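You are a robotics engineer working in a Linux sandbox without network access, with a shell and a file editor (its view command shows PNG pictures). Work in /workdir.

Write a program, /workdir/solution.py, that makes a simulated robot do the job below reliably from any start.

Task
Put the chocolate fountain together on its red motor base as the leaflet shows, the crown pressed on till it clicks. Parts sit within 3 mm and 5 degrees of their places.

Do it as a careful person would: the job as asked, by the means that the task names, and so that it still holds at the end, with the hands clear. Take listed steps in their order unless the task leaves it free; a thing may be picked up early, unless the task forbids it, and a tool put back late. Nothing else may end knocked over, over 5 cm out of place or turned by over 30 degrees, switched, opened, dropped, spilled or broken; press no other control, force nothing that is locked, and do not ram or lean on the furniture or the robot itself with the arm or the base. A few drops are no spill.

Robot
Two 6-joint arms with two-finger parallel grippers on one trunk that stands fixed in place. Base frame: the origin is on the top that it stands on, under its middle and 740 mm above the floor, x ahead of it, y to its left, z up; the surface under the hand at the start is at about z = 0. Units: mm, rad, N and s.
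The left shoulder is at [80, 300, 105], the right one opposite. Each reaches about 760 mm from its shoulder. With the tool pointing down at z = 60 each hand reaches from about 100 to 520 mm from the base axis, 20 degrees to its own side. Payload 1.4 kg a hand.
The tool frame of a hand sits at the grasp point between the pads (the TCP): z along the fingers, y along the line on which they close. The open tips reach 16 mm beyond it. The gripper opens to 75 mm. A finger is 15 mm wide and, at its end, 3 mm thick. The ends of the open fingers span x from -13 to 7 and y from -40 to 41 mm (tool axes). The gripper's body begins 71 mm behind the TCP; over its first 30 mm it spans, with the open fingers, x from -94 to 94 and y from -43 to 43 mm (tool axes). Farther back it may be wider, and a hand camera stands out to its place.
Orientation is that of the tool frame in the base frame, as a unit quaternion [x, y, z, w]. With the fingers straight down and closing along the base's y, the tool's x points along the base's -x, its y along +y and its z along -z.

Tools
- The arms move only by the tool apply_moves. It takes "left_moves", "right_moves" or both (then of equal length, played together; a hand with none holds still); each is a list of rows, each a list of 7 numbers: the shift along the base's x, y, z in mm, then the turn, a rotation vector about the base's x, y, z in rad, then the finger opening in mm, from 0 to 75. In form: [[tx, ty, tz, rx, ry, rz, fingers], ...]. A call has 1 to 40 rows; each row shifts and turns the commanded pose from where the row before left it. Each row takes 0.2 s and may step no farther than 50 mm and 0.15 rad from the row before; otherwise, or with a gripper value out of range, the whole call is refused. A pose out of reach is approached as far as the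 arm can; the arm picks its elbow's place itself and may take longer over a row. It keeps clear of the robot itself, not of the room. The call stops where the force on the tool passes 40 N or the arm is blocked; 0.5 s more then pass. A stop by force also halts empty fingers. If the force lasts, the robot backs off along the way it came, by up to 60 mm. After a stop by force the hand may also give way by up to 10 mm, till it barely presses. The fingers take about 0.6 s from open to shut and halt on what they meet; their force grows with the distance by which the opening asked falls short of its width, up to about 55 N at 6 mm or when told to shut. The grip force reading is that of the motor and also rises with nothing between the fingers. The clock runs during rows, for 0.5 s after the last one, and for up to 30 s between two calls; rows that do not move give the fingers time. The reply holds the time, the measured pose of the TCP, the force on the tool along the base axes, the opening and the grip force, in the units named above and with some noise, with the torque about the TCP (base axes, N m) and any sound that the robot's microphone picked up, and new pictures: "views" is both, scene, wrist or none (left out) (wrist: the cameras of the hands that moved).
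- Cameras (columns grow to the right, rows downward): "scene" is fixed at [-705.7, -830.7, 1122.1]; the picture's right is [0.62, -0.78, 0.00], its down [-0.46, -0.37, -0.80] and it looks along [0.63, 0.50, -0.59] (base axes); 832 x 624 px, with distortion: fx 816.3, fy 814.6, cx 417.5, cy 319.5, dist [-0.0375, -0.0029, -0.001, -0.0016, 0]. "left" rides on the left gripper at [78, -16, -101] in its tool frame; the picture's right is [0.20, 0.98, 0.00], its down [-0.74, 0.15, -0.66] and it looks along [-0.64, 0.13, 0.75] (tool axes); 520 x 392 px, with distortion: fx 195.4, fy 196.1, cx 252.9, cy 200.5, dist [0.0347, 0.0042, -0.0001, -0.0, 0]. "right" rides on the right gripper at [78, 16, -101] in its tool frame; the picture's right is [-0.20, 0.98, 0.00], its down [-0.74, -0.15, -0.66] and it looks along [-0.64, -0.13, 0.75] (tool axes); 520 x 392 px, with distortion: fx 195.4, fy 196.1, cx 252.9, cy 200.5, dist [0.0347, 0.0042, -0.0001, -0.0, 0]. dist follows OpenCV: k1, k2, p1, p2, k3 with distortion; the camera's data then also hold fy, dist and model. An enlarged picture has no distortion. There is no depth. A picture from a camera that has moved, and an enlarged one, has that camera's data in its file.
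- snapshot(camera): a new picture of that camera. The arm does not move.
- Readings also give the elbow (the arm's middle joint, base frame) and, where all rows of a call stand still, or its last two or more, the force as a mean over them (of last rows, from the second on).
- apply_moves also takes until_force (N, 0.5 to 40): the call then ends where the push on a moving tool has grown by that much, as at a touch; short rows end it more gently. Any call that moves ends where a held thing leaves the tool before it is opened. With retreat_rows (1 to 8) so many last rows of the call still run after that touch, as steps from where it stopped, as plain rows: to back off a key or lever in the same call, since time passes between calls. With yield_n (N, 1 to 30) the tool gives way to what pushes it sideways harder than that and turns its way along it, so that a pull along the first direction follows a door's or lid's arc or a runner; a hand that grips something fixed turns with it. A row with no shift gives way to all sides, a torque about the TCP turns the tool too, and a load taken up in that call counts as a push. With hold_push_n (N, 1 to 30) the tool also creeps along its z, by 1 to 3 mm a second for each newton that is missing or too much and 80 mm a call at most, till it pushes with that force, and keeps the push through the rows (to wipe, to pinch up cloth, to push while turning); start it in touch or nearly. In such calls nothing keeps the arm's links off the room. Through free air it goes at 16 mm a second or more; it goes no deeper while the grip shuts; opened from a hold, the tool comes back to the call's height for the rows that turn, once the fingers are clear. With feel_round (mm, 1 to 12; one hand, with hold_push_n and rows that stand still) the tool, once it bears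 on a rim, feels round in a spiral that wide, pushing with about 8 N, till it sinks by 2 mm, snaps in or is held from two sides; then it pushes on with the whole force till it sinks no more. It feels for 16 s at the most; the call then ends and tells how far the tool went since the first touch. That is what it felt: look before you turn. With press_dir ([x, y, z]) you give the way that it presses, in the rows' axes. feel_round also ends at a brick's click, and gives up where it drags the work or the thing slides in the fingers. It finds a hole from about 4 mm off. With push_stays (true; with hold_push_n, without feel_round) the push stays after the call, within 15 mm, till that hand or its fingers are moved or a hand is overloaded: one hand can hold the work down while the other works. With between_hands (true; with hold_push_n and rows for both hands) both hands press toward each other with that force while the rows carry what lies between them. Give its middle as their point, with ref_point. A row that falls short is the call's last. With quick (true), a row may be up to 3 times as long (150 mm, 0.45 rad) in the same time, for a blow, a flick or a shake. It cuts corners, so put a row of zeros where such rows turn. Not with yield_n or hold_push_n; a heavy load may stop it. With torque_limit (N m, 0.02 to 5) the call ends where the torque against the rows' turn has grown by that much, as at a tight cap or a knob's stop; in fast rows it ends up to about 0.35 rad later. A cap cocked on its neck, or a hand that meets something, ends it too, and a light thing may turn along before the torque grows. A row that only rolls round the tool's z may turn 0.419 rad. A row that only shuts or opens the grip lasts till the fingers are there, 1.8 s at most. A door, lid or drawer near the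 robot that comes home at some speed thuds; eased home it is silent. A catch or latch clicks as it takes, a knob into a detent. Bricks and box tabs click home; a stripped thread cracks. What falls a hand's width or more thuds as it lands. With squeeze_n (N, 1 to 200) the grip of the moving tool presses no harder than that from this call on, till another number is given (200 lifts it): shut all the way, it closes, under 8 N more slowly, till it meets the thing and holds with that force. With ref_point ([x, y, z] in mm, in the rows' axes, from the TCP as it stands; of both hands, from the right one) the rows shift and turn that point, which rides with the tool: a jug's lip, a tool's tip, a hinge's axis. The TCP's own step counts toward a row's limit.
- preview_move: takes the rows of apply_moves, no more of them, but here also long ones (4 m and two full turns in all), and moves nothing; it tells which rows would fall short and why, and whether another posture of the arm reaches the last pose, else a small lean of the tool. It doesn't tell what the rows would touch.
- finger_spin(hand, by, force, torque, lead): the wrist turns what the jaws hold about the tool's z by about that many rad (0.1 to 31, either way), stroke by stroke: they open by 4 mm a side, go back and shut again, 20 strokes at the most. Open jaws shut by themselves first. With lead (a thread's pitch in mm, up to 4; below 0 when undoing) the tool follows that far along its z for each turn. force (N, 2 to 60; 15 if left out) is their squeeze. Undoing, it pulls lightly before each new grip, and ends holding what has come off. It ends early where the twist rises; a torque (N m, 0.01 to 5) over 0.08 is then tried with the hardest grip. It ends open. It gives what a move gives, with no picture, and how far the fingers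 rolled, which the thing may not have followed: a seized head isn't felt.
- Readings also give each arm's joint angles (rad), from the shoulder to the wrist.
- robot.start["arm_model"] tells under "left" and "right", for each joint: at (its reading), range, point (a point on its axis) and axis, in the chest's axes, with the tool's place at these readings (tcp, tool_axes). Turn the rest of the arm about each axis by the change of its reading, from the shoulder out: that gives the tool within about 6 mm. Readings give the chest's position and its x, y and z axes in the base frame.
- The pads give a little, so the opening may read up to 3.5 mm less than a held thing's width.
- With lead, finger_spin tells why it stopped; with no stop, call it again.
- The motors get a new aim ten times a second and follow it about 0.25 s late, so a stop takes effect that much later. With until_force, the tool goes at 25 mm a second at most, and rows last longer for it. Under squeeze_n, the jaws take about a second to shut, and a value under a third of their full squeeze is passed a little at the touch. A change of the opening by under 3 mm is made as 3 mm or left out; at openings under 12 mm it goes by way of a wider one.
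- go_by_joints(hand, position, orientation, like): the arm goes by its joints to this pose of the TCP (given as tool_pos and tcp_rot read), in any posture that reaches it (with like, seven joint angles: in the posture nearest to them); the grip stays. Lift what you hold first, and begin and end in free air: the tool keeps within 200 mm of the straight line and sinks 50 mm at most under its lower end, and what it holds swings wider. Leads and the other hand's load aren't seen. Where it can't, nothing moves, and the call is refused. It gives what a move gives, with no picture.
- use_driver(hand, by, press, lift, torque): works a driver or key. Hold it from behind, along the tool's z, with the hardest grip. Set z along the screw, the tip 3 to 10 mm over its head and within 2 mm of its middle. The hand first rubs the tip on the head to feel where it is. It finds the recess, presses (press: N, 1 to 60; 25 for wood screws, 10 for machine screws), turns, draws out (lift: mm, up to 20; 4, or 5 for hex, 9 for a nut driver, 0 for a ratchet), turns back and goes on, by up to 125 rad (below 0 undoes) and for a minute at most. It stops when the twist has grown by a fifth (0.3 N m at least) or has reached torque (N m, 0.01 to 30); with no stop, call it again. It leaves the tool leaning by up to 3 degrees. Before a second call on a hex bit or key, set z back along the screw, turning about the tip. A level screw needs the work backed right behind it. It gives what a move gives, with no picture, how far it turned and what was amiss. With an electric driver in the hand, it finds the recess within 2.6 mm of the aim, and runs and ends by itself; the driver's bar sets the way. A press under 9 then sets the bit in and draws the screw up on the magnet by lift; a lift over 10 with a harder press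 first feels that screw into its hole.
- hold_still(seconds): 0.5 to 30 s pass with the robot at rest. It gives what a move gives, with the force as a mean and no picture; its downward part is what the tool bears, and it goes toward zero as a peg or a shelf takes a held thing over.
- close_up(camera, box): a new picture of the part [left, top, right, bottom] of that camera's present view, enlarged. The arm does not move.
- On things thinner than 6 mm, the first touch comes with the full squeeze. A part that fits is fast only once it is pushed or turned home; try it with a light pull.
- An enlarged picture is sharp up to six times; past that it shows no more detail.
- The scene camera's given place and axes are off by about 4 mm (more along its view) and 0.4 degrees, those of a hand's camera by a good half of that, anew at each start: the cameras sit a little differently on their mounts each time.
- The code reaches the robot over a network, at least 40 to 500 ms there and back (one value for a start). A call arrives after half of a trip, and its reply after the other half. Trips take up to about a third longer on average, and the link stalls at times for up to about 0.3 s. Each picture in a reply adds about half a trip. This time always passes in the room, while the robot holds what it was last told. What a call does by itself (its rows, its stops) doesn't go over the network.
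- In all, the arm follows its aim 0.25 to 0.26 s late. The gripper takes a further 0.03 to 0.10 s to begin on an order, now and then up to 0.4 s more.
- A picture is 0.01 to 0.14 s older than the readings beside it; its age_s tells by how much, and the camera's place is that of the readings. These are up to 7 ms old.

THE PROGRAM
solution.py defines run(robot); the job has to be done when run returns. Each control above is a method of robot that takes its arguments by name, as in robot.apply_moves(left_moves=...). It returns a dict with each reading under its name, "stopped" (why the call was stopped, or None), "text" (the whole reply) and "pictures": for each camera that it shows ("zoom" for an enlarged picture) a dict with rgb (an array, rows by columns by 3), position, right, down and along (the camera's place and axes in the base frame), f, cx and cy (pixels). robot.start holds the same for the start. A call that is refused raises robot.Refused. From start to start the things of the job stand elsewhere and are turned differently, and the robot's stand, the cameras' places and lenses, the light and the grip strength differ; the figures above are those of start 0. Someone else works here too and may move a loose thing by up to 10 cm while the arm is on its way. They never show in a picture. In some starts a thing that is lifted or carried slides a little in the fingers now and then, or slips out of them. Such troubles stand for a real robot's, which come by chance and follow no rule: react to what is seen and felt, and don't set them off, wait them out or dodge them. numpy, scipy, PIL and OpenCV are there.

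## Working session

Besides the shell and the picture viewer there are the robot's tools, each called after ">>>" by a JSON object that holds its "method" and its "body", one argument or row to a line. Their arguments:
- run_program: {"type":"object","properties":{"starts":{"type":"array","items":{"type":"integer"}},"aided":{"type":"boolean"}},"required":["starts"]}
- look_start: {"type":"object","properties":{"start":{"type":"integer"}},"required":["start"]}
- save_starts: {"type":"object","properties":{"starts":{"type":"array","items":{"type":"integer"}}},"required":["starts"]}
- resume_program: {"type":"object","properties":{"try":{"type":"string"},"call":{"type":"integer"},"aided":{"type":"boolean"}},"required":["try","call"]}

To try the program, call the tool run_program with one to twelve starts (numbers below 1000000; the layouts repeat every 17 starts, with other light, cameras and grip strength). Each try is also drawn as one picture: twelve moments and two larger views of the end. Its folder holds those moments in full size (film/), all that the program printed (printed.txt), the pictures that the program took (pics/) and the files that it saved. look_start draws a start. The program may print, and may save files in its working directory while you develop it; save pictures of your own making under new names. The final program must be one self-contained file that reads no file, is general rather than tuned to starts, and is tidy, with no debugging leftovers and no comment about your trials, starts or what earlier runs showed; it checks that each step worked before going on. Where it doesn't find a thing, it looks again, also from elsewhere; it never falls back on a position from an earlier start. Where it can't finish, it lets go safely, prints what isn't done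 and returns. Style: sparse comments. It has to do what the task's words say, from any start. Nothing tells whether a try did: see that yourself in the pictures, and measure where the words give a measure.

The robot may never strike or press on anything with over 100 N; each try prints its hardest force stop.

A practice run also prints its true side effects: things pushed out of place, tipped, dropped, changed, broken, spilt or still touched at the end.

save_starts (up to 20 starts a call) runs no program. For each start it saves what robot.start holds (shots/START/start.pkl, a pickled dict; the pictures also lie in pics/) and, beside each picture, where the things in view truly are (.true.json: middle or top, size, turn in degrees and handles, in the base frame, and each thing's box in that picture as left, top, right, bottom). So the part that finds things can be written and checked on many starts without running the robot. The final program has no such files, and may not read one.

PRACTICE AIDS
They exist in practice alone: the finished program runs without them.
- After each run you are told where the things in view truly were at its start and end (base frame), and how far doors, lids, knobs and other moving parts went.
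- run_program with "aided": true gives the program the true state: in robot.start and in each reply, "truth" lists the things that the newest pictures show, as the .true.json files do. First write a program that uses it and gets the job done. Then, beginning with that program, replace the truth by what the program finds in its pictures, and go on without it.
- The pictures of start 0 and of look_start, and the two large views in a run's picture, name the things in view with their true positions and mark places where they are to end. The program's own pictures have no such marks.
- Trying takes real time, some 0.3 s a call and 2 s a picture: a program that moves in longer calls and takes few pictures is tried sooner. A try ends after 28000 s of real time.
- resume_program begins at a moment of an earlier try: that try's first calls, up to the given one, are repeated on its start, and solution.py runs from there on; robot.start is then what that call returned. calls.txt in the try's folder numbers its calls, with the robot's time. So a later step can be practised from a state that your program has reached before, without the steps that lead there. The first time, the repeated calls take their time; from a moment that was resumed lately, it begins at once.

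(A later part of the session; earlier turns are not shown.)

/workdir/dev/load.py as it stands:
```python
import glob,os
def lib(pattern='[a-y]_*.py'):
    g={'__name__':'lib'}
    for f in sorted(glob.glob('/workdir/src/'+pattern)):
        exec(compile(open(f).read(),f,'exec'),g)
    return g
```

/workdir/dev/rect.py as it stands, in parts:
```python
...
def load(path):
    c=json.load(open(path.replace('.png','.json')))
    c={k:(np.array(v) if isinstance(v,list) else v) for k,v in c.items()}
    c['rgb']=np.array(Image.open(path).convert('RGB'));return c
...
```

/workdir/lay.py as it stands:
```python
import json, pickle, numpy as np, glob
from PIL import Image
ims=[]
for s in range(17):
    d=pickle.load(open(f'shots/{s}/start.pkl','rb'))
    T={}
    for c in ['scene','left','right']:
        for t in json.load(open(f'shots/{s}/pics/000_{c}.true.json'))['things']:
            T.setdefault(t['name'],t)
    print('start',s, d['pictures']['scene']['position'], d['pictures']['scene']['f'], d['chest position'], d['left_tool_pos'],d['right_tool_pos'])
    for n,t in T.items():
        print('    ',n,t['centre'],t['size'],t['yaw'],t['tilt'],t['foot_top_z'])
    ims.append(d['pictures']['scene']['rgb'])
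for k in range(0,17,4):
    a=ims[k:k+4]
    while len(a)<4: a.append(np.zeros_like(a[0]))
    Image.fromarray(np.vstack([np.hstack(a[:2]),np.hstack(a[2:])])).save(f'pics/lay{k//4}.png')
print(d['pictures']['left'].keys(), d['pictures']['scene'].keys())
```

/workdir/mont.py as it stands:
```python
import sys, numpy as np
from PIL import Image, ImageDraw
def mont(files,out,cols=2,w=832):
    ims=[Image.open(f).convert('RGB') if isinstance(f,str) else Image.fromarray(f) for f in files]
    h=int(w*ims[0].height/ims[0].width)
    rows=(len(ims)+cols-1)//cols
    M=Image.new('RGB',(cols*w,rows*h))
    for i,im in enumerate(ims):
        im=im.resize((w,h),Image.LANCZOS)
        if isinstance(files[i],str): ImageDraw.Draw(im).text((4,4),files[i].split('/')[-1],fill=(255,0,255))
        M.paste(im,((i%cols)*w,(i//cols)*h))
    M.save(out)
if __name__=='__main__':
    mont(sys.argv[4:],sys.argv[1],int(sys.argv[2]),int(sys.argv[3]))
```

```bash
cd /workdir; cat dev/exp_gather.py; cat dev/bundle.py; python lay.py
```

```text
import sys,pickle
sys.path.insert(0,'/workdir/dev')
from load import lib
globals().update({k:v for k,v in lib('[ac]_*.py').items() if k[:2]!='__'})
def proj(c, p):
    d=np.array(p)-c['position']
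    x,y,z=d@c['right'],d@c['down'],d@c['along']
    return c['cx']+c['f']*x/z, c['cy']+c['f']*y/z
def run(robot):
    np.set_printoptions(precision=3,suppress=True,linewidth=150)
    S=robot.start; log=[]
    T={t['name']:t for t in S['truth']}
    ch={s:Chain(S['arm_model'][s]) for s in ('left','right')}
    q={s:ch[s].inverse(np.array(S[s+'_tool_pos']),Rotation.from_quat(S[s+'_tcp_rot']).as_matrix())[0] for s in ch}
    print(q, ch['left'].angles(S['left_joint angles']), ch['right'].angles(S['right_joint angles']))
    def goq(s,q1,op=75,views='wrist'):
        n=int(np.abs(q1-q[s]).max()/.06)+3
        P,R=ch[s].forward(np.linspace(q[s],q1,n+1))
        rows=np.c_[np.diff(P,axis=0),rotvec(R[1:]@R[:-1].transpose(0,2,1)),np.full(n,op)]
        for i in range(0,n,40):
            r=robot.apply_moves(**{s+'_moves':rows[i:i+40].tolist()})
            if r['stopped']: print(r['stopped'])
        q[s]=q1; return r
    def go(s,p,R,op=75):
        q1,m=ch[s].inverse(np.array(p,float),R)
        if m<.03: return None
        return goq(s,q1,op)
    def zoom(cam,c,p,w,W,H):
        u,v=proj(c,p); u=np.clip(u,w,W-w); v=np.clip(v,w*.75,H-w*.75)
        return robot.close_up(camera=cam,box=[int(u-w),int(v-w*.75),int(u+w),int(v+w*.75)])['pictures']['zoom']
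    sc=S['pictures']['scene']
    for s in ch:
        p,R=ch[s].forward(q[s]); go(s,p+[0,0,40],R)
        go(s,ch[s].foot+[300,0,250],hand_rotation(0,.6))
    for s in ch:
        for h in (-.9,-.3,.3,.9):
            for r_,z,t in ((300,230,.35),(220,300,.7)):
                if h*ch[s].foot[1]<-200 and r_>250: r_=250
                r=go(s,ch[s].foot+[r_*np.cos(h),r_*np.sin(h),z],hand_rotation(h,t))
                if r: log.append(dict(kind='survey',side=s,r=r,pic=robot.snapshot(camera=s)['pictures'][s]))
        for n,t in T.items():
            if 'fountain' not in n or 'leaflet' in n: continue
            c=np.array(t['centre']); d=level(c-ch[s].foot)
            if norm(d)>520 or norm(d)<200: continue
            h=np.arctan2(d[1],d[0]); z=t['foot_top_z'][1]
            hi=level(c)-unit(d)*30+UP*260
            if not go(s,hi,hand_rotation(h,.7)): continue
            for dz,dh,tilt in ((110,-.4,.5),(70,.4,.35)):
                r=go(s,level(c)+UP*(z+dz),hand_rotation(h+dh,tilt))
                if not r: continue
                pic=robot.snapshot(camera=s)['pictures'][s]
                w=np.clip(.75*max(t['size'])*pic['f']/((c-pic['position'])@pic['along'])*1.3+22,44,255)
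                log.append(dict(kind=n,side=s,r=r,pic=pic,zoom=zoom(s,pic,c,w,520,392)))
            go(s,hi,hand_rotation(h,.7))
        go(s,ch[s].foot+[300,0,250],hand_rotation(0,.6))
        go(s,ch[s].foot+[250,0,100],hand_rotation(0,0)) if 0 else None
        for op in (0,25,50,75):
            r=goq(s,q[s],op); r=goq(s,q[s],op)
            pic=robot.snapshot(camera=s)['pictures'][s]
            log.append(dict(kind='fingers',side=s,r=r,pic=pic,zoom=robot.close_up(camera=s,box=[170,120,340,248])['pictures']['zoom']))
        for h,t in ((.35,0),(-1.2,0)):
            r=go(s,ch[s].foot+[230,0,160],hand_rotation(h,t),40)
            if r: log.append(dict(kind='hand',side=s,r=r,zoom=zoom('scene',sc,ch[s].foot+[230,0,240],110,832,624)))
        go(s,ch[s].foot+[300,0,250],hand_rotation(0,.6))
        go(s,ch[s].foot+[100,np.sign(ch[s].foot[1])*280,250],hand_rotation(1.2*np.sign(ch[s].foot[1]),.6))
    pickle.dump(dict(start=S,log=log),open('log.pkl','wb'))
    print(len(log))
from util import *
import glob
def data(name):
    out=[]
    for f in sorted(glob.glob('/workdir/runs/00[67]_start*/log.pkl')):
        D=pickle.load(open(f,'rb'));B=truth_bodies(D['start']['truth'])
        for e in D['log']:
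            if NAMES.get(e['kind'])==name:
                if 'r' in e:
                    p,R=pose(e['r'],e['side']);out.append((View(e['zoom'],hand_hulls(p,R,75)),B[name],[9,9,9,.06,.06,.06],p))
                else: out.append((View(e['zoom']),B[name],[5,5,5,.004,.004,.004],None))
    return out
def refine(name,fixed,its=4,items=None,out='a',minscore=.5):
    sh=SHAPES[name];rz0=sh.rz.copy();n=len(rz0)
    items=items or data(name)
    ms=[fit(v,[b],sp,pivot=pv) for v,b,sp,pv in items]
    for it in range(its):
        H=np.eye(2*n)*3.;g=-3*(sh.rz-rz0).ravel()
        for (i,k) in fixed: H[2*i+k,2*i+k]+=1e7
        for i in range(n):   # keep cylinders cylinders, flats flat
            j=(i+1)%n
            for k in (0,1):
                if abs(rz0[i,k]-rz0[j,k])<1e-9:
                    e=np.zeros(2*n);e[2*i+k]=1;e[2*j+k]=-1;H+=1e7*np.outer(e,e)
        for k,(v,b,sp,pv) in enumerate(items):
            m=ms[k]=fit(v,ms[k].bodies,[.5,.5,.5,.004,.004,.004] if pv is not None else [.5,.5,.5,1e-4,1e-4,1e-4]) if it else ms[k]
            if m.score<minscore: continue
            b=m.bodies[0];L=Outline(v,[b],(),b.middle,3.)
            off,st=L.edges(v,5);W=st*np.exp(-.5*(off/(2. if it<2 else 1.))**2);pk=W.argmax(1);w=W.max(1)*.3;d=off[np.arange(len(pk)),pk]
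            z=(L.points-b.foot)@b.axis;rv=L.points-b.foot-z[:,None]*b.axis;r=norm(rv,axis=1)
            x=np.c_[r,z][:,None]-sh.rz;s=np.clip((x*sh.step).sum(2)/(sh.step**2).sum(1),0,1)
            seg=norm(x-s[...,None]*sh.step,axis=2).argmin(1);s=s[np.arange(len(s)),seg]
            Jr=(L.across[:,:3]*unit(rv)).sum(1);Jz=L.across[:,:3]@b.axis
            J=np.zeros((len(s),2*n));ii=np.arange(len(s))
            for idx,ww in ((seg,1-s),((seg+1)%n,s)):
                J[ii,2*idx]+=Jr*ww;J[ii,2*idx+1]+=Jz*ww
            A=L.across;P=np.diag(1/np.square([5,5,5,.06,.06,.06] if pv is not None else [5,5,5,.004,.004,.004]))
            K=np.linalg.inv(A.T@(w[:,None]*A)+P);JA=J.T@(w[:,None]*A)
            H+=J.T@(w[:,None]*J)-JA@K@JA.T;g+=J.T@(w*d)-JA@K@A.T@(w*d)
        new=sh.rz+np.linalg.solve(H,g).reshape(n,2);new[rz0[:,0]==0,0]=0
        sh.__init__(*[(*v,1) if c else tuple(v) for v,c in zip(new,sh.crisp)])
    sd=np.sqrt(np.diag(np.linalg.inv(H))).reshape(n,2)
    print(name,'scores',np.round([m.score for m in ms],2))
    print('  ',' '.join('(%.2f,%.2f)%s'%(*v,'?' if s.max()>.3 else '') for v,s in zip(sh.rz,sd)))
    return items,ms
def crop(v,b,z=2.):
    L=Outline(v,[b],(),np.zeros(3),3.);lo=L.uv.min(0)-8;hi=L.uv.max(0)+8;c=(lo+hi)/2;h=max((hi-lo)[0]*.75,(hi-lo)[1])/2;s=300/h
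    M=np.array([[s,0,400-s*c[0]],[0,s,300-s*c[1]]]);im=cv2.warpAffine(v.rgb,M,(800,600),flags=cv2.INTER_CUBIC)
    im=(255*(im/255)**.8).astype(np.uint8)
    for u in L.uv[::2]: cv2.circle(im,tuple(np.rint((M@[*u,1])*16).astype(int)),14,(0,255,0),-1,cv2.LINE_AA,4)
    return im
if __name__=='__main__':
    ims=[]
    for name,fixed in (('large',[(0,0),(0,1)]),('basin',[(1,1),(4,0)]),('crown',[(1,0),(1,1)])):
        items,ms=refine(name,fixed)
        k=[i for i in range(len(ms)) if ms[i].score>.45]
        ims+=[crop(items[i][0],ms[i].bodies[0]) for i in (k[1],[j for j in k if items[j][3] is None][0],k[-1])]
    mont(ims,'/workdir/pics/a.png',3,600)
    for name,fixed in (('medium',[(0,0),(0,1)]),('small',[(0,0),(0,1)]),('tower',[(1,1),(8,1)]),('base',[(4,0),(7,1)]),('auger',[(1,1),(4,1)])):
        refine(name,fixed)
start 0 [-705.7 -830.7 1122.1] 816.3 [0.1, -0.1, 105.1] [397.0, 294.3, 117.3] [398.7, -293.8, 120.5]
     fountain motor base [421.0, 123.0, 51.0] [148.0, 148.0, 101.0] 3.0 0 [0.0, 101.0]
     fountain basin [263.0, 355.0, 19.0] [170.0, 170.0, 37.0] 56.0 0 [0.0, 37.0]
     fountain tower [249.0, 188.0, 77.0] [49.0, 49.0, 154.0] 126.0 0 [0.0, 154.0]
     large fountain tier [222.0, -20.0, 17.0] [120.0, 120.0, 33.0] 34.0 0 [0.0, 33.0]
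     medium fountain tier [294.0, -258.0, 17.0] [98.0, 98.0, 33.0] 140.0 0 [0.0, 33.0]
     small fountain tier [371.0, -41.0, 17.0] [76.0, 76.0, 33.0] 116.0 0 [0.0, 33.0]
     fountain auger [477.0, 298.0, 11.0] [23.0, 22.0, 160.0] 7.0 90 [-4.0, 25.0]
     fountain crown [577.0, -210.0, 10.0] [40.0, 40.0, 20.0] 4.0 0 [0.0, 20.0]
     black filter foam [425.0, -385.0, 45.0] [39.0, 79.0, 90.0] -90.0 0 [0.0, 90.0]
     filter grid [285.0, -366.0, 50.0] [4.0, 80.0, 90.0] -90.0 2 [5.0, 95.0]
     drip stand [285.0, -415.0, 13.0] [130.0, 96.0, 26.0] -90.0 0 [0.0, 26.0]
     blue filter foam [425.0, -475.0, 45.0] [39.0, 79.0, 90.0] -90.0 0 [0.0, 90.0]
     filter impeller [285.0, -459.0, 27.0] [29.0, 29.0, 43.0] -90.0 0 [5.0, 48.0]
     chocolate fountain leaflet [624.0, 145.0, 133.0] [420.0, 193.0, 265.0] -91.0 0 [0.0, 265.0]
     carbon cartridge [425.0, -560.0, 45.0] [31.0, 79.0, 90.0] -90.0 0 [0.0, 90.0]
start 1 [ -722.5 -1028.3  1118.3] 816.3 [0.0, 0.1, 105.1] [160.6, 538.4, 119.7] [398.6, -295.1, 121.1]
     fountain motor base [306.0, 423.0, 51.0] [148.0, 148.0, 101.0] -97.0 0 [0.0, 101.0]
     fountain basin [188.0, 643.0, 19.0] [170.0, 170.0, 37.0] 29.0 0 [0.0, 37.0]
     fountain tower [466.0, 373.0, 77.0] [49.0, 49.0, 154.0] 22.0 0 [0.0, 154.0]
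     large fountain tier [359.0, 217.0, 17.0] [120.0, 120.0, 33.0] -101.0 0 [0.0, 33.0]
     medium fountain tier [90.0, 121.0, 17.0] [98.0, 98.0, 33.0] -155.0 0 [0.0, 33.0]
     small fountain tier [338.0, 84.0, 17.0] [76.0, 76.0, 33.0] 72.0 0 [0.0, 33.0]
     fountain auger [387.0, 683.0, 11.0] [23.0, 22.0, 160.0] -36.0 90 [-4.0, 25.0]
     fountain crown [464.0, 252.0, 10.0] [40.0, 40.0, 20.0] 89.0 0 [0.0, 20.0]
     carbon cartridge [425.0, -260.0, 45.0] [31.0, 79.0, 90.0] -90.0 0 [0.0, 90.0]
     blue filter foam [425.0, -175.0, 45.0] [39.0, 79.0, 90.0] -90.0 0 [0.0, 90.0]
     filter case [285.0, -340.0, 60.0] [238.0, 90.0, 120.0] -90.0 0 [0.0, 120.0]
     filter lid [425.0, -455.0, 28.0] [238.0, 90.0, 56.0] -90.0 0 [0.0, 56.0]
     black filter foam [425.0, -85.0, 45.0] [39.0, 79.0, 90.0] -90.0 0 [0.0, 90.0]
     filter grid [285.0, -111.0, 50.0] [4.0, 80.0, 90.0] -90.0 2 [5.0, 95.0]
     aquarium filter leaflet [631.0, -340.0, 133.0] [420.0, 193.0, 265.0] -90.0 0 [0.0, 265.0]
     drip stand [285.0, -115.0, 13.0] [130.0, 96.0, 26.0] -90.0 0 [0.0, 26.0]
start 2 [-221.9 -346.7  825.8] 706.4 [-0.0, -0.0, 105.1] [397.0, 294.6, 115.2] [399.8, -295.2, 119.9]
     fountain motor base [387.0, 240.0, 51.0] [148.0, 148.0, 101.0] -108.0 0 [0.0, 101.0]
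     fountain basin [218.0, 485.0, 19.0] [170.0, 170.0, 37.0] 122.0 0 [0.0, 37.0]
     fountain tower [334.0, 63.0, 77.0] [49.0, 49.0, 154.0] 170.0 0 [0.0, 154.0]
     large fountain tier [198.0, 61.0, 17.0] [120.0, 120.0, 33.0] 104.0 0 [0.0, 33.0]
     medium fountain tier [218.0, -104.0, 17.0] [98.0, 98.0, 33.0] -7.0 0 [0.0, 33.0]
     small fountain tier [440.0, 49.0, 17.0] [76.0, 76.0, 33.0] 155.0 0 [0.0, 33.0]
     fountain auger [454.0, 460.0, 11.0] [23.0, 22.0, 160.0] 15.0 90 [-4.0, 25.0]
     fountain crown [332.0, -148.0, 10.0] [40.0, 40.0, 20.0] 56.0 0 [0.0, 20.0]
     black filter foam [425.0, -285.0, 45.0] [39.0, 79.0, 90.0] -90.0 0 [0.0, 90.0]
     blue filter foam [425.0, -375.0, 45.0] [39.0, 79.0, 90.0] -90.0 0 [0.0, 90.0]
     filter grid [285.0, -311.0, 50.0] [4.0, 80.0, 90.0] -90.0 2 [5.0, 95.0]
     filter impeller [285.0, -359.0, 27.0] [29.0, 29.0, 43.0] -90.0 0 [5.0, 48.0]
     drip stand [285.0, -315.0, 13.0] [130.0, 96.0, 26.0] -90.0 0 [0.0, 26.0]
     carbon cartridge [425.0, -460.0, 45.0] [31.0, 79.0, 90.0] -90.0 0 [0.0, 90.0]
     chocolate fountain leaflet [628.0, 273.0, 133.0] [420.0, 193.0, 265.0] -87.0 0 [0.0, 265.0]
start 3 [ -88.8   68.6 1053.6] 780.5 [0.0, -0.1, 104.9] [398.1, 294.2, 117.2] [396.1, -295.3, 122.7]
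     fountain motor base [211.0, 12.0, 51.0] [148.0, 148.0, 101.0] 1.0 0 [0.0, 101.0]
     fountain basin [227.0, 270.0, 19.0] [170.0, 170.0, 37.0] -90.0 0 [0.0, 37.0]
     fountain tower [413.0, -91.0, 77.0] [49.0, 49.0, 154.0] -48.0 0 [0.0, 154.0]
     large fountain tier [159.0, -162.0, 17.0] [120.0, 120.0, 33.0] -151.0 0 [0.0, 33.0]
     medium fountain tier [291.0, -350.0, 17.0] [98.0, 98.0, 33.0] 37.0 0 [0.0, 33.0]
     small fountain tier [507.0, -297.0, 17.0] [76.0, 76.0, 33.0] -107.0 0 [0.0, 33.0]
     fountain auger [441.0, 290.0, 11.0] [23.0, 22.0, 160.0] -11.0 90 [-4.0, 25.0]
     fountain crown [408.0, -361.0, 10.0] [40.0, 40.0, 20.0] -14.0 0 [0.0, 20.0]
     black filter foam [425.0, -485.0, 45.0] [39.0, 79.0, 90.0] -90.0 0 [0.0, 90.0]
     filter grid [285.0, -466.0, 50.0] [4.0, 80.0, 90.0] -90.0 2 [5.0, 95.0]
     drip stand [285.0, -515.0, 13.0] [130.0, 96.0, 26.0] -90.0 0 [0.0, 26.0]
     blue filter foam [425.0, -575.0, 45.0] [39.0, 79.0, 90.0] -90.0 0 [0.0, 90.0]
     filter impeller [285.0, -559.0, 27.0] [29.0, 29.0, 43.0] -90.0 0 [5.0, 48.0]
     chocolate fountain leaflet [622.0, 50.0, 133.0] [420.0, 193.0, 265.0] -86.0 0 [0.0, 265.0]
     carbon cartridge [425.0, -660.0, 45.0] [31.0, 79.0, 90.0] -90.0 0 [0.0, 90.0]
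start 4 [-392.8 -607.1 1006.9] 816.3 [0.1, 0.3, 105.0] [397.8, 294.6, 116.0] [397.1, -294.8, 120.9]
     fountain motor base [275.0, 188.0, 51.0] [148.0, 148.0, 101.0] 153.0 0 [0.0, 101.0]
     fountain basin [326.0, 415.0, 19.0] [170.0, 170.0, 37.0] -5.0 0 [0.0, 37.0]
     fountain tower [434.0, 88.0, 77.0] [49.0, 49.0, 154.0] -167.0 0 [0.0, 154.0]
     large fountain tier [239.0, -90.0, 17.0] [120.0, 120.0, 33.0] -128.0 0 [0.0, 33.0]
     medium fountain tier [281.0, -264.0, 17.0] [98.0, 98.0, 33.0] -144.0 0 [0.0, 33.0]
     small fountain tier [510.0, -248.0, 17.0] [76.0, 76.0, 33.0] -8.0 0 [0.0, 33.0]
     fountain auger [457.0, 321.0, 11.0] [23.0, 22.0, 160.0] 0.0 90 [-4.0, 25.0]
     fountain crown [396.0, -87.0, 10.0] [40.0, 40.0, 20.0] 130.0 0 [0.0, 20.0]
     black filter foam [425.0, -385.0, 45.0] [39.0, 79.0, 90.0] -90.0 0 [0.0, 90.0]
     filter grid [285.0, -366.0, 50.0] [4.0, 80.0, 90.0] -90.0 2 [5.0, 95.0]
     drip stand [285.0, -415.0, 13.0] [130.0, 96.0, 26.0] -90.0 0 [0.0, 26.0]
     blue filter foam [425.0, -475.0, 45.0] [39.0, 79.0, 90.0] -90.0 0 [0.0, 90.0]
     filter impeller [285.0, -459.0, 27.0] [29.0, 29.0, 43.0] -90.0 0 [5.0, 48.0]
     chocolate fountain leaflet [596.0, 136.0, 133.0] [420.0, 193.0, 265.0] -94.0 0 [0.0, 265.0]
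     carbon cartridge [425.0, -560.0, 45.0] [31.0, 79.0, 90.0] -90.0 0 [0.0, 90.0]
start 5 [-555.9 -624.7  874.5] 816.3 [0.1, 0.1, 105.0] [399.2, 293.8, 115.5] [398.3, -294.8, 120.7]
     fountain motor base [297.0, 206.0, 51.0] [148.0, 148.0, 101.0] -19.0 0 [0.0, 101.0]
     fountain basin [306.0, 479.0, 19.0] [170.0, 170.0, 37.0] -27.0 0 [0.0, 37.0]
     fountain tower [422.0, 65.0, 77.0] [49.0, 49.0, 154.0] 73.0 0 [0.0, 154.0]
     large fountain tier [234.0, 14.0, 17.0] [120.0, 120.0, 33.0] 58.0 0 [0.0, 33.0]
     medium fountain tier [200.0, -166.0, 17.0] [98.0, 98.0, 33.0] 164.0 0 [0.0, 33.0]
     small fountain tier [487.0, -64.0, 17.0] [76.0, 76.0, 33.0] -21.0 0 [0.0, 33.0]
     fountain auger [464.0, 394.0, 11.0] [23.0, 22.0, 160.0] -11.0 90 [-4.0, 25.0]
     fountain crown [477.0, 146.0, 10.0] [40.0, 40.0, 20.0] 0.0 0 [0.0, 20.0]
     black filter foam [425.0, -285.0, 45.0] [39.0, 79.0, 90.0] -90.0 0 [0.0, 90.0]
< truncated lines 219-221 >
....0] [29.0, 29.0, 43.0] -90.0 0 [5.0, 48.0]
     drip stand [285.0, -315.0, 13.0] [130.0, 96.0, 26.0] -90.0 0 [0.0, 26.0]
     carbon cartridge [425.0, -460.0, 45.0] [31.0, 79.0, 90.0] -90.0 0 [0.0, 90.0]
     chocolate fountain leaflet [633.0, 261.0, 133.0] [420.0, 193.0, 265.0] -90.0 0 [0.0, 265.0]
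start 6 [ -16.3 -418.6  892.5] 760.5 [0.1, -0.0, 105.0] [396.6, 295.2, 116.0] [398.9, -295.1, 120.6]
     fountain motor base [320.0, 220.0, 51.0] [148.0, 148.0, 101.0] -90.0 0 [0.0, 101.0]
     fountain basin [296.0, 444.0, 19.0] [170.0, 170.0, 37.0] 92.0 0 [0.0, 37.0]
     fountain tower [456.0, 123.0, 77.0] [49.0, 49.0, 154.0] -121.0 0 [0.0, 154.0]
     large fountain tier [106.0, 137.0, 17.0] [120.0, 120.0, 33.0] 159.0 0 [0.0, 33.0]
     medium fountain tier [213.0, -97.0, 17.0] [98.0, 98.0, 33.0] -169.0 0 [0.0, 33.0]
     small fountain tier [453.0, -23.0, 17.0] [76.0, 76.0, 33.0] -135.0 0 [0.0, 33.0]
     fountain auger [489.0, 395.0, 11.0] [23.0, 22.0, 160.0] 3.0 90 [-4.0, 25.0]
     fountain crown [287.0, 15.0, 10.0] [40.0, 40.0, 20.0] -1.0 0 [0.0, 20.0]
     black filter foam [425.0, -285.0, 45.0] [39.0, 79.0, 90.0] -90.0 0 [0.0, 90.0]
     blue filter foam [425.0, -375.0, 45.0] [39.0, 79.0, 90.0] -90.0 0 [0.0, 90.0]
     filter grid [285.0, -311.0, 50.0] [4.0, 80.0, 90.0] -90.0 2 [5.0, 95.0]
     filter impeller [285.0, -359.0, 27.0] [29.0, 29.0, 43.0] -90.0 0 [5.0, 48.0]
     drip stand [285.0, -315.0, 13.0] [130.0, 96.0, 26.0] -90.0 0 [0.0, 26.0]
     carbon cartridge [425.0, -460.0, 45.0] [31.0, 79.0, 90.0] -90.0 0 [0.0, 90.0]
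     chocolate fountain leaflet [633.0, 257.0, 133.0] [420.0, 193.0, 265.0] -88.0 0 [0.0, 265.0]
start 7 [-130.   364.1  840.9] 744.1 [-0.1, 0.0, 105.0] [398.4, 294.7, 117.6] [396.9, -294.1, 128.6]
     fountain motor base [320.0, -100.0, 51.0] [148.0, 148.0, 101.0] -92.0 0 [0.0, 101.0]
     fountain basin [220.0, 108.0, 19.0] [170.0, 170.0, 37.0] 25.0 0 [0.0, 37.0]
     fountain tower [302.0, -410.0, 77.0] [49.0, 49.0, 154.0] -2.0 0 [0.0, 154.0]
     large fountain tier [377.0, -266.0, 17.0] [120.0, 120.0, 33.0] 7.0 0 [0.0, 33.0]
     medium fountain tier [216.0, -299.0, 17.0] [98.0, 98.0, 33.0] -5.0 0 [0.0, 33.0]
     small fountain tier [561.0, -336.0, 17.0] [76.0, 76.0, 33.0] -58.0 0 [0.0, 33.0]
     fountain auger [455.0, 131.0, 11.0] [23.0, 22.0, 160.0] 1.0 90 [-4.0, 25.0]
     fountain crown [467.0, -135.0, 10.0] [40.0, 40.0, 20.0] 13.0 0 [0.0, 20.0]
     black filter foam [425.0, -585.0, 45.0] [39.0, 79.0, 90.0] -90.0 0 [0.0, 90.0]
     chocolate fountain leaflet [618.0, -23.0, 133.0] [420.0, 193.0, 265.0] -87.0 0 [0.0, 265.0]
     drip stand [285.0, -615.0, 13.0] [130.0, 96.0, 26.0] -90.0 0 [0.0, 26.0]
     blue filter foam [425.0, -675.0, 45.0] [39.0, 79.0, 90.0] -90.0 0 [0.0, 90.0]
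start 8 [-684.7 -902.2 1194.6] 816.3 [-0.1, -0.2, 105.1] [397.3, 294.4, 114.3] [399.5, -294.4, 119.2]
     fountain motor base [379.0, 229.0, 51.0] [148.0, 148.0, 101.0] -86.0 0 [0.0, 101.0]
     fountain basin [278.0, 442.0, 19.0] [170.0, 170.0, 37.0] -151.0 0 [0.0, 37.0]
     fountain tower [206.0, 162.0, 77.0] [49.0, 49.0, 154.0] 111.0 0 [0.0, 154.0]
     large fountain tier [181.0, 22.0, 17.0] [120.0, 120.0, 33.0] -34.0 0 [0.0, 33.0]
     medium fountain tier [129.0, -151.0, 17.0] [98.0, 98.0, 33.0] 90.0 0 [0.0, 33.0]
     small fountain tier [359.0, -43.0, 17.0] [76.0, 76.0, 33.0] -21.0 0 [0.0, 33.0]
     fountain auger [448.0, 413.0, 11.0] [23.0, 22.0, 160.0] -6.0 90 [-4.0, 25.0]
     fountain crown [390.0, -187.0, 10.0] [40.0, 40.0, 20.0] 118.0 0 [0.0, 20.0]
     black filter foam [425.0, -285.0, 45.0] [39.0, 79.0, 90.0] -90.0 0 [0.0, 90.0]
     blue filter foam [425.0, -375.0, 45.0] [39.0, 79.0, 90.0] -90.0 0 [0.0, 90.0]
     filter grid [285.0, -311.0, 50.0] [4.0, 80.0, 90.0] -90.0 2 [5.0, 95.0]
     filter impeller [285.0, -359.0, 27.0] [29.0, 29.0, 43.0] -90.0 0 [5.0, 48.0]
     drip stand [285.0, -315.0, 13.0] [130.0, 96.0, 26.0] -90.0 0 [0.0, 26.0]
     carbon cartridge [425.0, -460.0, 45.0] [31.0, 79.0, 90.0] -90.0 0 [0.0, 90.0]
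     chocolate fountain leaflet [632.0, 166.0, 133.0] [420.0, 193.0, 265.0] -89.0 0 [0.0, 265.0]
start 9 [-106.7 -450.   903.8] 779.8 [-0.1, -0.1, 105.1] [397.5, 295.2, 115.1] [398.1, -295.0, 119.8]
     fountain motor base [289.0, 127.0, 51.0] [148.0, 148.0, 101.0] 166.0 0 [0.0, 101.0]
     fountain basin [249.0, 360.0, 19.0] [170.0, 170.0, 37.0] 79.0 0 [0.0, 37.0]
     fountain tower [121.0, 86.0, 77.0] [49.0, 49.0, 154.0] 8.0 0 [0.0, 154.0]
     large fountain tier [140.0, -55.0, 17.0] [120.0, 120.0, 33.0] 100.0 0 [0.0, 33.0]
     medium fountain tier [198.0, -225.0, 17.0] [98.0, 98.0, 33.0] 111.0 0 [0.0, 33.0]
     small fountain tier [348.0, -170.0, 17.0] [76.0, 76.0, 33.0] -166.0 0 [0.0, 33.0]
     fountain auger [413.0, 319.0, 11.0] [23.0, 22.0, 160.0] -4.0 90 [-4.0, 25.0]
     fountain crown [372.0, -308.0, 10.0] [40.0, 40.0, 20.0] -169.0 0 [0.0, 20.0]
     black filter foam [375.0, -385.0, 45.0] [39.0, 79.0, 90.0] -90.0 0 [0.0, 90.0]
     filter grid [235.0, -366.0, 50.0] [4.0, 80.0, 90.0] -90.0 2 [5.0, 95.0]
     blue filter foam [375.0, -475.0, 45.0] [39.0, 79.0, 90.0] -90.0 0 [0.0, 90.0]
     drip stand [235.0, -415.0, 13.0] [130.0, 96.0, 26.0] -90.0 0 [0.0, 26.0]
     chocolate fountain leaflet [567.0, 121.0, 133.0] [420.0, 193.0, 265.0] -92.0 0 [0.0, 265.0]
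     carbon cartridge [375.0, -560.0, 45.0] [31.0, 79.0, 90.0] -90.0 0 [0.0, 90.0]
     aquarium filter leaflet [581.0, -640.0, 133.0] [420.0, 193.0, 265.0] -90.0 0 [0.0, 265.0]
start 10 [ -53.6 -105.2 1409.9] 747.3 [-0.0, -0.0, 105.0] [391.9, 296.3, 112.0] [399.0, -294.9, 127.4]
     fountain motor base [209.0, 227.0, 51.0] [148.0, 148.0, 101.0] -77.0 0 [0.0, 101.0]
     fountain basin [243.0, 477.0, 19.0] [170.0, 170.0, 37.0] -93.0 0 [0.0, 37.0]
     fountain tower [175.0, -124.0, 77.0] [49.0, 49.0, 154.0] -3.0 0 [0.0, 154.0]
     large fountain tier [428.0, 160.0, 17.0] [120.0, 120.0, 33.0] 7.0 0 [0.0, 33.0]
     medium fountain tier [292.0, -92.0, 17.0] [98.0, 98.0, 33.0] 94.0 0 [0.0, 33.0]
     small fountain tier [478.0, -29.0, 17.0] [76.0, 76.0, 33.0] 109.0 0 [0.0, 33.0]
     fountain auger [392.0, 364.0, 11.0] [23.0, 22.0, 160.0] -2.0 90 [-4.0, 25.0]
     fountain crown [438.0, -179.0, 10.0] [40.0, 40.0, 20.0] 62.0 0 [0.0, 20.0]
     black filter foam [425.0, -285.0, 45.0] [39.0, 79.0, 90.0] -90.0 0 [0.0, 90.0]
     blue filter foam [425.0, -375.0, 45.0] [39.0, 79.0, 90.0] -90.0 0 [0.0, 90.0]
     filter grid [285.0, -311.0, 50.0] [4.0, 80.0, 90.0] -90.0 2 [5.0, 95.0]
     filter impeller [285.0, -359.0, 27.0] [29.0, 29.0, 43.0] -90.0 0 [5.0, 48.0]
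     drip stand [285.0, -315.0, 13.0] [130.0, 96.0, 26.0] -90.0 0 [0.0, 26.0]
     carbon cartridge [425.0, -460.0, 45.0] [31.0, 79.0, 90.0] -90.0 0 [0.0, 90.0]
     chocolate fountain leaflet [636.0, 291.0, 133.0] [420.0, 193.0, 265.0] -89.0 0 [0.0, 265.0]
start 11 [  -7.9  242.9 1079.6] 735.5 [0.0, -0.0, 105.0] [398.7, 295.0, 116.3] [398.3, -294.6, 120.1]
     fountain motor base [229.0, 237.0, 51.0] [148.0, 148.0, 101.0] -37.0 0 [0.0, 101.0]
     fountain basin [157.0, 478.0, 19.0] [170.0, 170.0, 37.0] -122.0 0 [0.0, 37.0]
     fountain tower [417.0, 96.0, 77.0] [49.0, 49.0, 154.0] -101.0 0 [0.0, 154.0]
     large fountain tier [249.0, 49.0, 17.0] [120.0, 120.0, 33.0] -93.0 0 [0.0, 33.0]
     medium fountain tier [436.0, -14.0, 17.0] [98.0, 98.0, 33.0] 64.0 0 [0.0, 33.0]
     small fountain tier [561.0, -205.0, 17.0] [76.0, 76.0, 33.0] 123.0 0 [0.0, 33.0]
     fountain auger [374.0, 497.0, 11.0] [23.0, 22.0, 160.0] 20.0 90 [-4.0, 25.0]
     fountain crown [407.0, 190.0, 10.0] [40.0, 40.0, 20.0] -117.0 0 [0.0, 20.0]
     black filter foam [425.0, -285.0, 45.0] [39.0, 79.0, 90.0] -90.0 0 [0.0, 90.0]
     blue filter foam [425.0, -375.0, 45.0] [39.0, 79.0, 90.0] -90.0 0 [0.0, 90.0]
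     filter grid [285.0, -311.0, 50.0] [4.0, 80.0, 90.0] -90.0 2 [5.0, 95.0]
     filter impeller [285.0, -359.0, 27.0] [29.0, 29.0, 43.0] -90.0 0 [5.0, 48.0]
     drip stand [285.0, -315.0, 13.0] [130.0, 96.0, 26.0] -90.0 0 [0.0, 26.0]
     carbon cartridge [425.0, -460.0, 45.0] [31.0, 79.0, 90.0] -90.0 0 [0.0, 90.0]
     chocolate fountain leaflet [633.0, 234.0, 133.0] [420.0, 193.0, 265.0] -89.0 0 [0.0, 265.0]
start 12 [-155.1 -355.4  961.2] 685.4 [-0.0, -0.0, 105.0] [397.8, 294.2, 115.5] [397.9, -294.7, 120.1]
     fountain motor base [320.0, 123.0, 51.0] [148.0, 148.0, 101.0] 3.0 0 [0.0, 101.0]
     fountain basin [215.0, 364.0, 19.0] [170.0, 170.0, 37.0] -97.0 0 [0.0, 37.0]
     fountain tower [393.0, -181.0, 77.0] [49.0, 49.0, 154.0] 27.0 0 [0.0, 154.0]
     large fountain tier [157.0, 29.0, 17.0] [120.0, 120.0, 33.0] -83.0 0 [0.0, 33.0]
     medium fountain tier [92.0, -132.0, 17.0] [98.0, 98.0, 33.0] -128.0 0 [0.0, 33.0]
     small fountain tier [327.0, -91.0, 17.0] [76.0, 76.0, 33.0] 86.0 0 [0.0, 33.0]
     fountain auger [459.0, 350.0, 11.0] [23.0, 22.0, 160.0] -25.0 90 [-4.0, 25.0]
     fountain crown [430.0, -42.0, 10.0] [40.0, 40.0, 20.0] 27.0 0 [0.0, 20.0]
     black filter foam [425.0, -385.0, 45.0] [39.0, 79.0, 90.0] -90.0 0 [0.0, 90.0]
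     filter grid [285.0, -366.0, 50.0] [4.0, 80.0, 90.0] -90.0 2 [5.0, 95.0]
     drip stand [285.0, -415.0, 13.0] [130.0, 96.0, 26.0] -90.0 0 [0.0, 26.0]
     blue filter foam [425.0, -475.0, 45.0] [39.0, 79.0, 90.0] -90.0 0 [0.0, 90.0]
     filter impeller [285.0, -459.0, 27.0] [29.0, 29.0, 43.0] -90.0 0 [5.0, 48.0]
     chocolate fountain leaflet [635.0, 175.0, 133.0] [420.0, 193.0, 265.0] -87.0 0 [0.0, 265.0]
     carbon cartridge [425.0, -560.0, 45.0] [31.0, 79.0, 90.0] -90.0 0 [0.0, 90.0]
start 13 [-250.1  433.4  762.6] 792.4 [0.1, -0.2, 104.9] [397.7, 294.8, 115.0] [398.6, -294.7, 120.1]
     fountain motor base [327.0, -187.0, 51.0] [148.0, 148.0, 101.0] -89.0 0 [0.0, 101.0]
     fountain basin [221.0, 128.0, 19.0] [170.0, 170.0, 37.0] 169.0 0 [0.0, 37.0]
     fountain tower [202.0, -37.0, 77.0] [49.0, 49.0, 154.0] 54.0 0 [0.0, 154.0]
     large fountain tier [60.0, -134.0, 17.0] [120.0, 120.0, 33.0] -8.0 0 [0.0, 33.0]
     medium fountain tier [219.0, -345.0, 17.0] [98.0, 98.0, 33.0] -177.0 0 [0.0, 33.0]
     small fountain tier [398.0, -359.0, 17.0] [76.0, 76.0, 33.0] -19.0 0 [0.0, 33.0]
     fountain auger [393.0, 111.0, 11.0] [23.0, 22.0, 160.0] -4.0 90 [-4.0, 25.0]
     fountain crown [291.0, -469.0, 10.0] [40.0, 40.0, 20.0] -148.0 0 [0.0, 20.0]
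     black filter foam [325.0, -535.0, 45.0] [39.0, 79.0, 90.0] -90.0 0 [0.0, 90.0]
     chocolate fountain leaflet [533.0, -55.0, 133.0] [420.0, 193.0, 265.0] -90.0 0 [0.0, 265.0]
     filter grid [185.0, -516.0, 50.0] [4.0, 80.0, 90.0] -90.0 2 [5.0, 95.0]
     blue filter foam [325.0, -625.0, 45.0] [39.0, 79.0, 90.0] -90.0 0 [0.0, 90.0]
     drip stand [185.0, -565.0, 13.0] [130.0, 96.0, 26.0] -90.0 0 [0.0, 26.0]
     filter impeller [185.0, -609.0, 27.0] [29.0, 29.0, 43.0] -90.0 0 [5.0, 48.0]
     carbon cartridge [325.0, -710.0, 45.0] [31.0, 79.0, 90.0] -90.0 0 [0.0, 90.0]
start 14 [-262.2 1707.2  610.4] 816.3 [-0.1, 0.0, 104.9] [399.1, 294.4, 110.5] [400.6, -294.4, 119.7]
     fountain motor base [239.0, 235.0, 51.0] [148.0, 148.0, 101.0] -157.0 0 [0.0, 101.0]
     fountain basin [196.0, 520.0, 19.0] [170.0, 170.0, 37.0] -5.0 0 [0.0, 37.0]
     fountain tower [455.0, 302.0, 77.0] [49.0, 49.0, 154.0] -162.0 0 [0.0, 154.0]
     large fountain tier [182.0, 18.0, 17.0] [120.0, 120.0, 33.0] -27.0 0 [0.0, 33.0]
     medium fountain tier [431.0, 54.0, 17.0] [98.0, 98.0, 33.0] -161.0 0 [0.0, 33.0]
     small fountain tier [384.0, -72.0, 17.0] [76.0, 76.0, 33.0] -80.0 0 [0.0, 33.0]
     fountain auger [360.0, 516.0, 11.0] [23.0, 22.0, 160.0] 3.0 90 [-4.0, 25.0]
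     fountain crown [502.0, -72.0, 10.0] [40.0, 40.0, 20.0] -101.0 0 [0.0, 20.0]
     black filter foam [425.0, -285.0, 45.0] [39.0, 79.0, 90.0] -90.0 0 [0.0, 90.0]
     blue filter foam [425.0, -375.0, 45.0] [39.0, 79.0, 90.0] -90.0 0 [0.0, 90.0]
     filter grid [285.0, -311.0, 50.0] [4.0, 80.0, 90.0] -90.0 2 [5.0, 95.0]
     filter impeller [285.0, -359.0, 27.0] [29.0, 29.0, 43.0] -90.0 0 [5.0, 48.0]
     drip stand [285.0, -315.0, 13.0] [130.0, 96.0, 26.0] -90.0 0 [0.0, 26.0]
     carbon cartridge [425.0, -460.0, 45.0] [31.0, 79.0, 90.0] -90.0 0 [0.0, 90.0]
     chocolate fountain leaflet [625.0, 193.0, 133.0] [420.0, 193.0, 265.0] -90.0 0 [0.0, 265.0]
start 15 [  20.8 -393.3  891. ] 695.0 [-0.2, 0.1, 105.1] [397.2, 294.3, 115.6] [398.3, -294.8, 121.1]
     fountain motor base [328.0, 142.0, 51.0] [148.0, 148.0, 101.0] -76.0 0 [0.0, 101.0]
     fountain basin [277.0, 362.0, 19.0] [170.0, 170.0, 37.0] 103.0 0 [0.0, 37.0]
     fountain tower [442.0, 3.0, 77.0] [49.0, 49.0, 154.0] -48.0 0 [0.0, 154.0]
     large fountain tier [154.0, -14.0, 17.0] [120.0, 120.0, 33.0] 88.0 0 [0.0, 33.0]
     medium fountain tier [251.0, -170.0, 17.0] [98.0, 98.0, 33.0] 167.0 0 [0.0, 33.0]
     small fountain tier [462.0, -131.0, 17.0] [76.0, 76.0, 33.0] -113.0 0 [0.0, 33.0]
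     fountain auger [482.0, 209.0, 11.0] [23.0, 22.0, 160.0] -9.0 90 [-4.0, 25.0]
     black filter foam [425.0, -385.0, 45.0] [39.0, 79.0, 90.0] -90.0 0 [0.0, 90.0]
     filter grid [285.0, -366.0, 50.0] [4.0, 80.0, 90.0] -90.0 2 [5.0, 95.0]
     drip stand [285.0, -415.0, 13.0] [130.0, 96.0, 26.0] -90.0 0 [0.0, 26.0]
     blue filter foam [425.0, -475.0, 45.0] [39.0, 79.0, 90.0] -90.0 0 [0.0, 90.0]
     filter impeller [285.0, -459.0, 27.0] [29.0, 29.0, 43.0] -90.0 0 [5.0, 48.0]
     carbon cartridge [425.0, -560.0, 45.0] [31.0, 79.0, 90.0] -90.0 0 [0.0, 90.0]
     chocolate fountain leaflet [631.0, 95.0, 133.0] [420.0, 193.0, 265.0] -88.0 0 [0.0, 265.0]
     filter case [285.0, -640.0, 60.0] [238.0, 90.0, 120.0] -90.0 0 [0.0, 120.0]
start 16 [-227.7  784.1  942.3] 816.3 [-0.2, -0.1, 105.2] [397.2, 294.4, 115.1] [399.2, -294.3, 119.7]
     fountain motor base [231.0, -104.0, 51.0] [148.0, 148.0, 101.0] 81.0 0 [0.0, 101.0]
     fountain basin [168.0, 133.0, 19.0] [170.0, 170.0, 37.0] -74.0 0 [0.0, 37.0]
     fountain tower [370.0, -102.0, 77.0] [49.0, 49.0, 154.0] -176.0 0 [0.0, 154.0]
     large fountain tier [196.0, -287.0, 17.0] [120.0, 120.0, 33.0] -104.0 0 [0.0, 33.0]
     medium fountain tier [436.0, -472.0, 17.0] [98.0, 98.0, 33.0] 149.0 0 [0.0, 33.0]
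     small fountain tier [349.0, -258.0, 17.0] [76.0, 76.0, 33.0] -59.0 0 [0.0, 33.0]
     fountain auger [362.0, 125.0, 11.0] [23.0, 22.0, 160.0] 3.0 90 [-4.0, 25.0]
     fountain crown [242.0, -422.0, 10.0] [40.0, 40.0, 20.0] -1.0 0 [0.0, 20.0]
     chocolate fountain leaflet [580.0, -129.0, 133.0] [420.0, 193.0, 265.0] -92.0 0 [0.0, 265.0]
     black filter foam [375.0, -635.0, 45.0] [39.0, 79.0, 90.0] -90.0 0 [0.0, 90.0]
     filter grid [235.0, -616.0, 50.0] [4.0, 80.0, 90.0] -90.0 2 [5.0, 95.0]
     drip stand [235.0, -665.0, 13.0] [130.0, 96.0, 26.0] -90.0 0 [0.0, 26.0]
dict_keys(['position', 'right', 'down', 'along', 'f', 'cx', 'cy', 'fy', 'dist', 'model', 'age_s', 'rgb']) dict_keys(['position', 'right', 'down', 'along', 'f', 'cx', 'cy', 'fy', 'dist', 'model', 'age_s', 'rgb'])
```

View /workdir/start0/pics/000_scene.png

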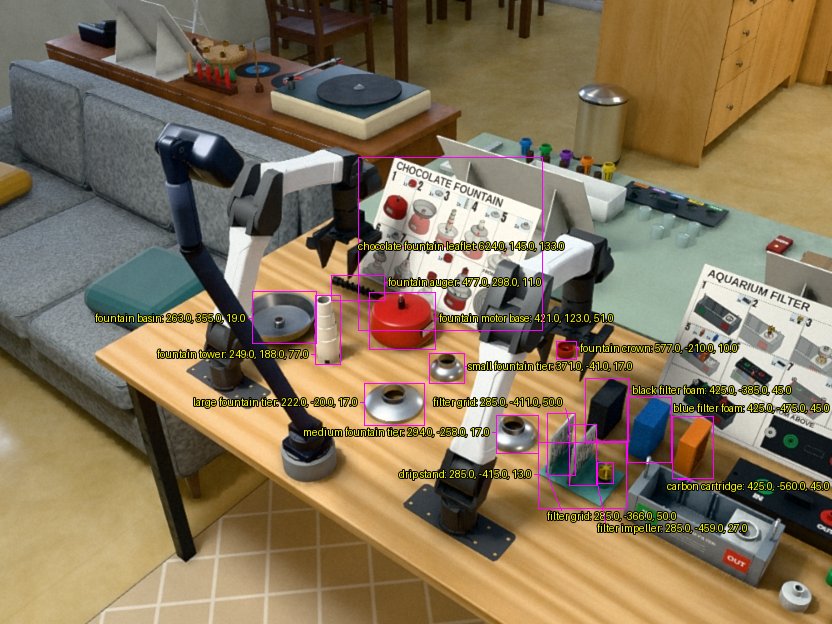

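```bash
cd /workdir; cat > dev/v2.py <<'E'
from util import *
D=pickle.load(open('/workdir/runs/006_start3/log.pkl','rb'))
print([(e['kind'][-8:],e['side'][0]) for e in D['log']])
ims=[]
for e in D['log']:
    if e['kind']=='fingers' and e['side']=='left': ims.append(e['zoom']['rgb'])
ims=ims[:2]
ims+=[e['pic']['rgb'] for e in D['log'] if e['kind']=='fingers'][2:4]
ims+=[e['pic']['rgb'] for e in D['log'] if e['kind']=='survey'][2:7]
mont(ims,'/workdir/pics/a.png',3,560)
E
cd dev; python v2.py
```

```text
[('survey', 'l'), ('survey', 'l'), ('survey', 'l'), ('survey', 'l'), ('survey', 'l'), ('survey', 'l'), ('survey', 'l'), ('survey', 'l'), ('tor base', 'l'), ('tor base', 'l'), ('ain tier', 'l'), ('ain tier', 'l'), ('in auger', 'l'), ('in auger', 'l'), ('fingers', 'l'), ('fingers', 'l'), ('fingers', 'l'), ('fingers', 'l'), ('hand', 'l'), ('hand', 'l'), ('survey', 'r'), ('survey', 'r'), ('survey', 'r'), ('survey', 'r'), ('survey', 'r'), ('survey', 'r'), ('survey', 'r'), ('survey', 'r'), ('tor base', 'r'), ('tor base', 'r'), ('ain tier', 'r'), ('ain tier', 'r'), ('ain tier', 'r'), ('ain tier', 'r'), ('in crown', 'r'), ('in crown', 'r'), ('fingers', 'r'), ('fingers', 'r'), ('fingers', 'r'), ('fingers', 'r'), ('hand', 'r'), ('hand', 'r')]
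```

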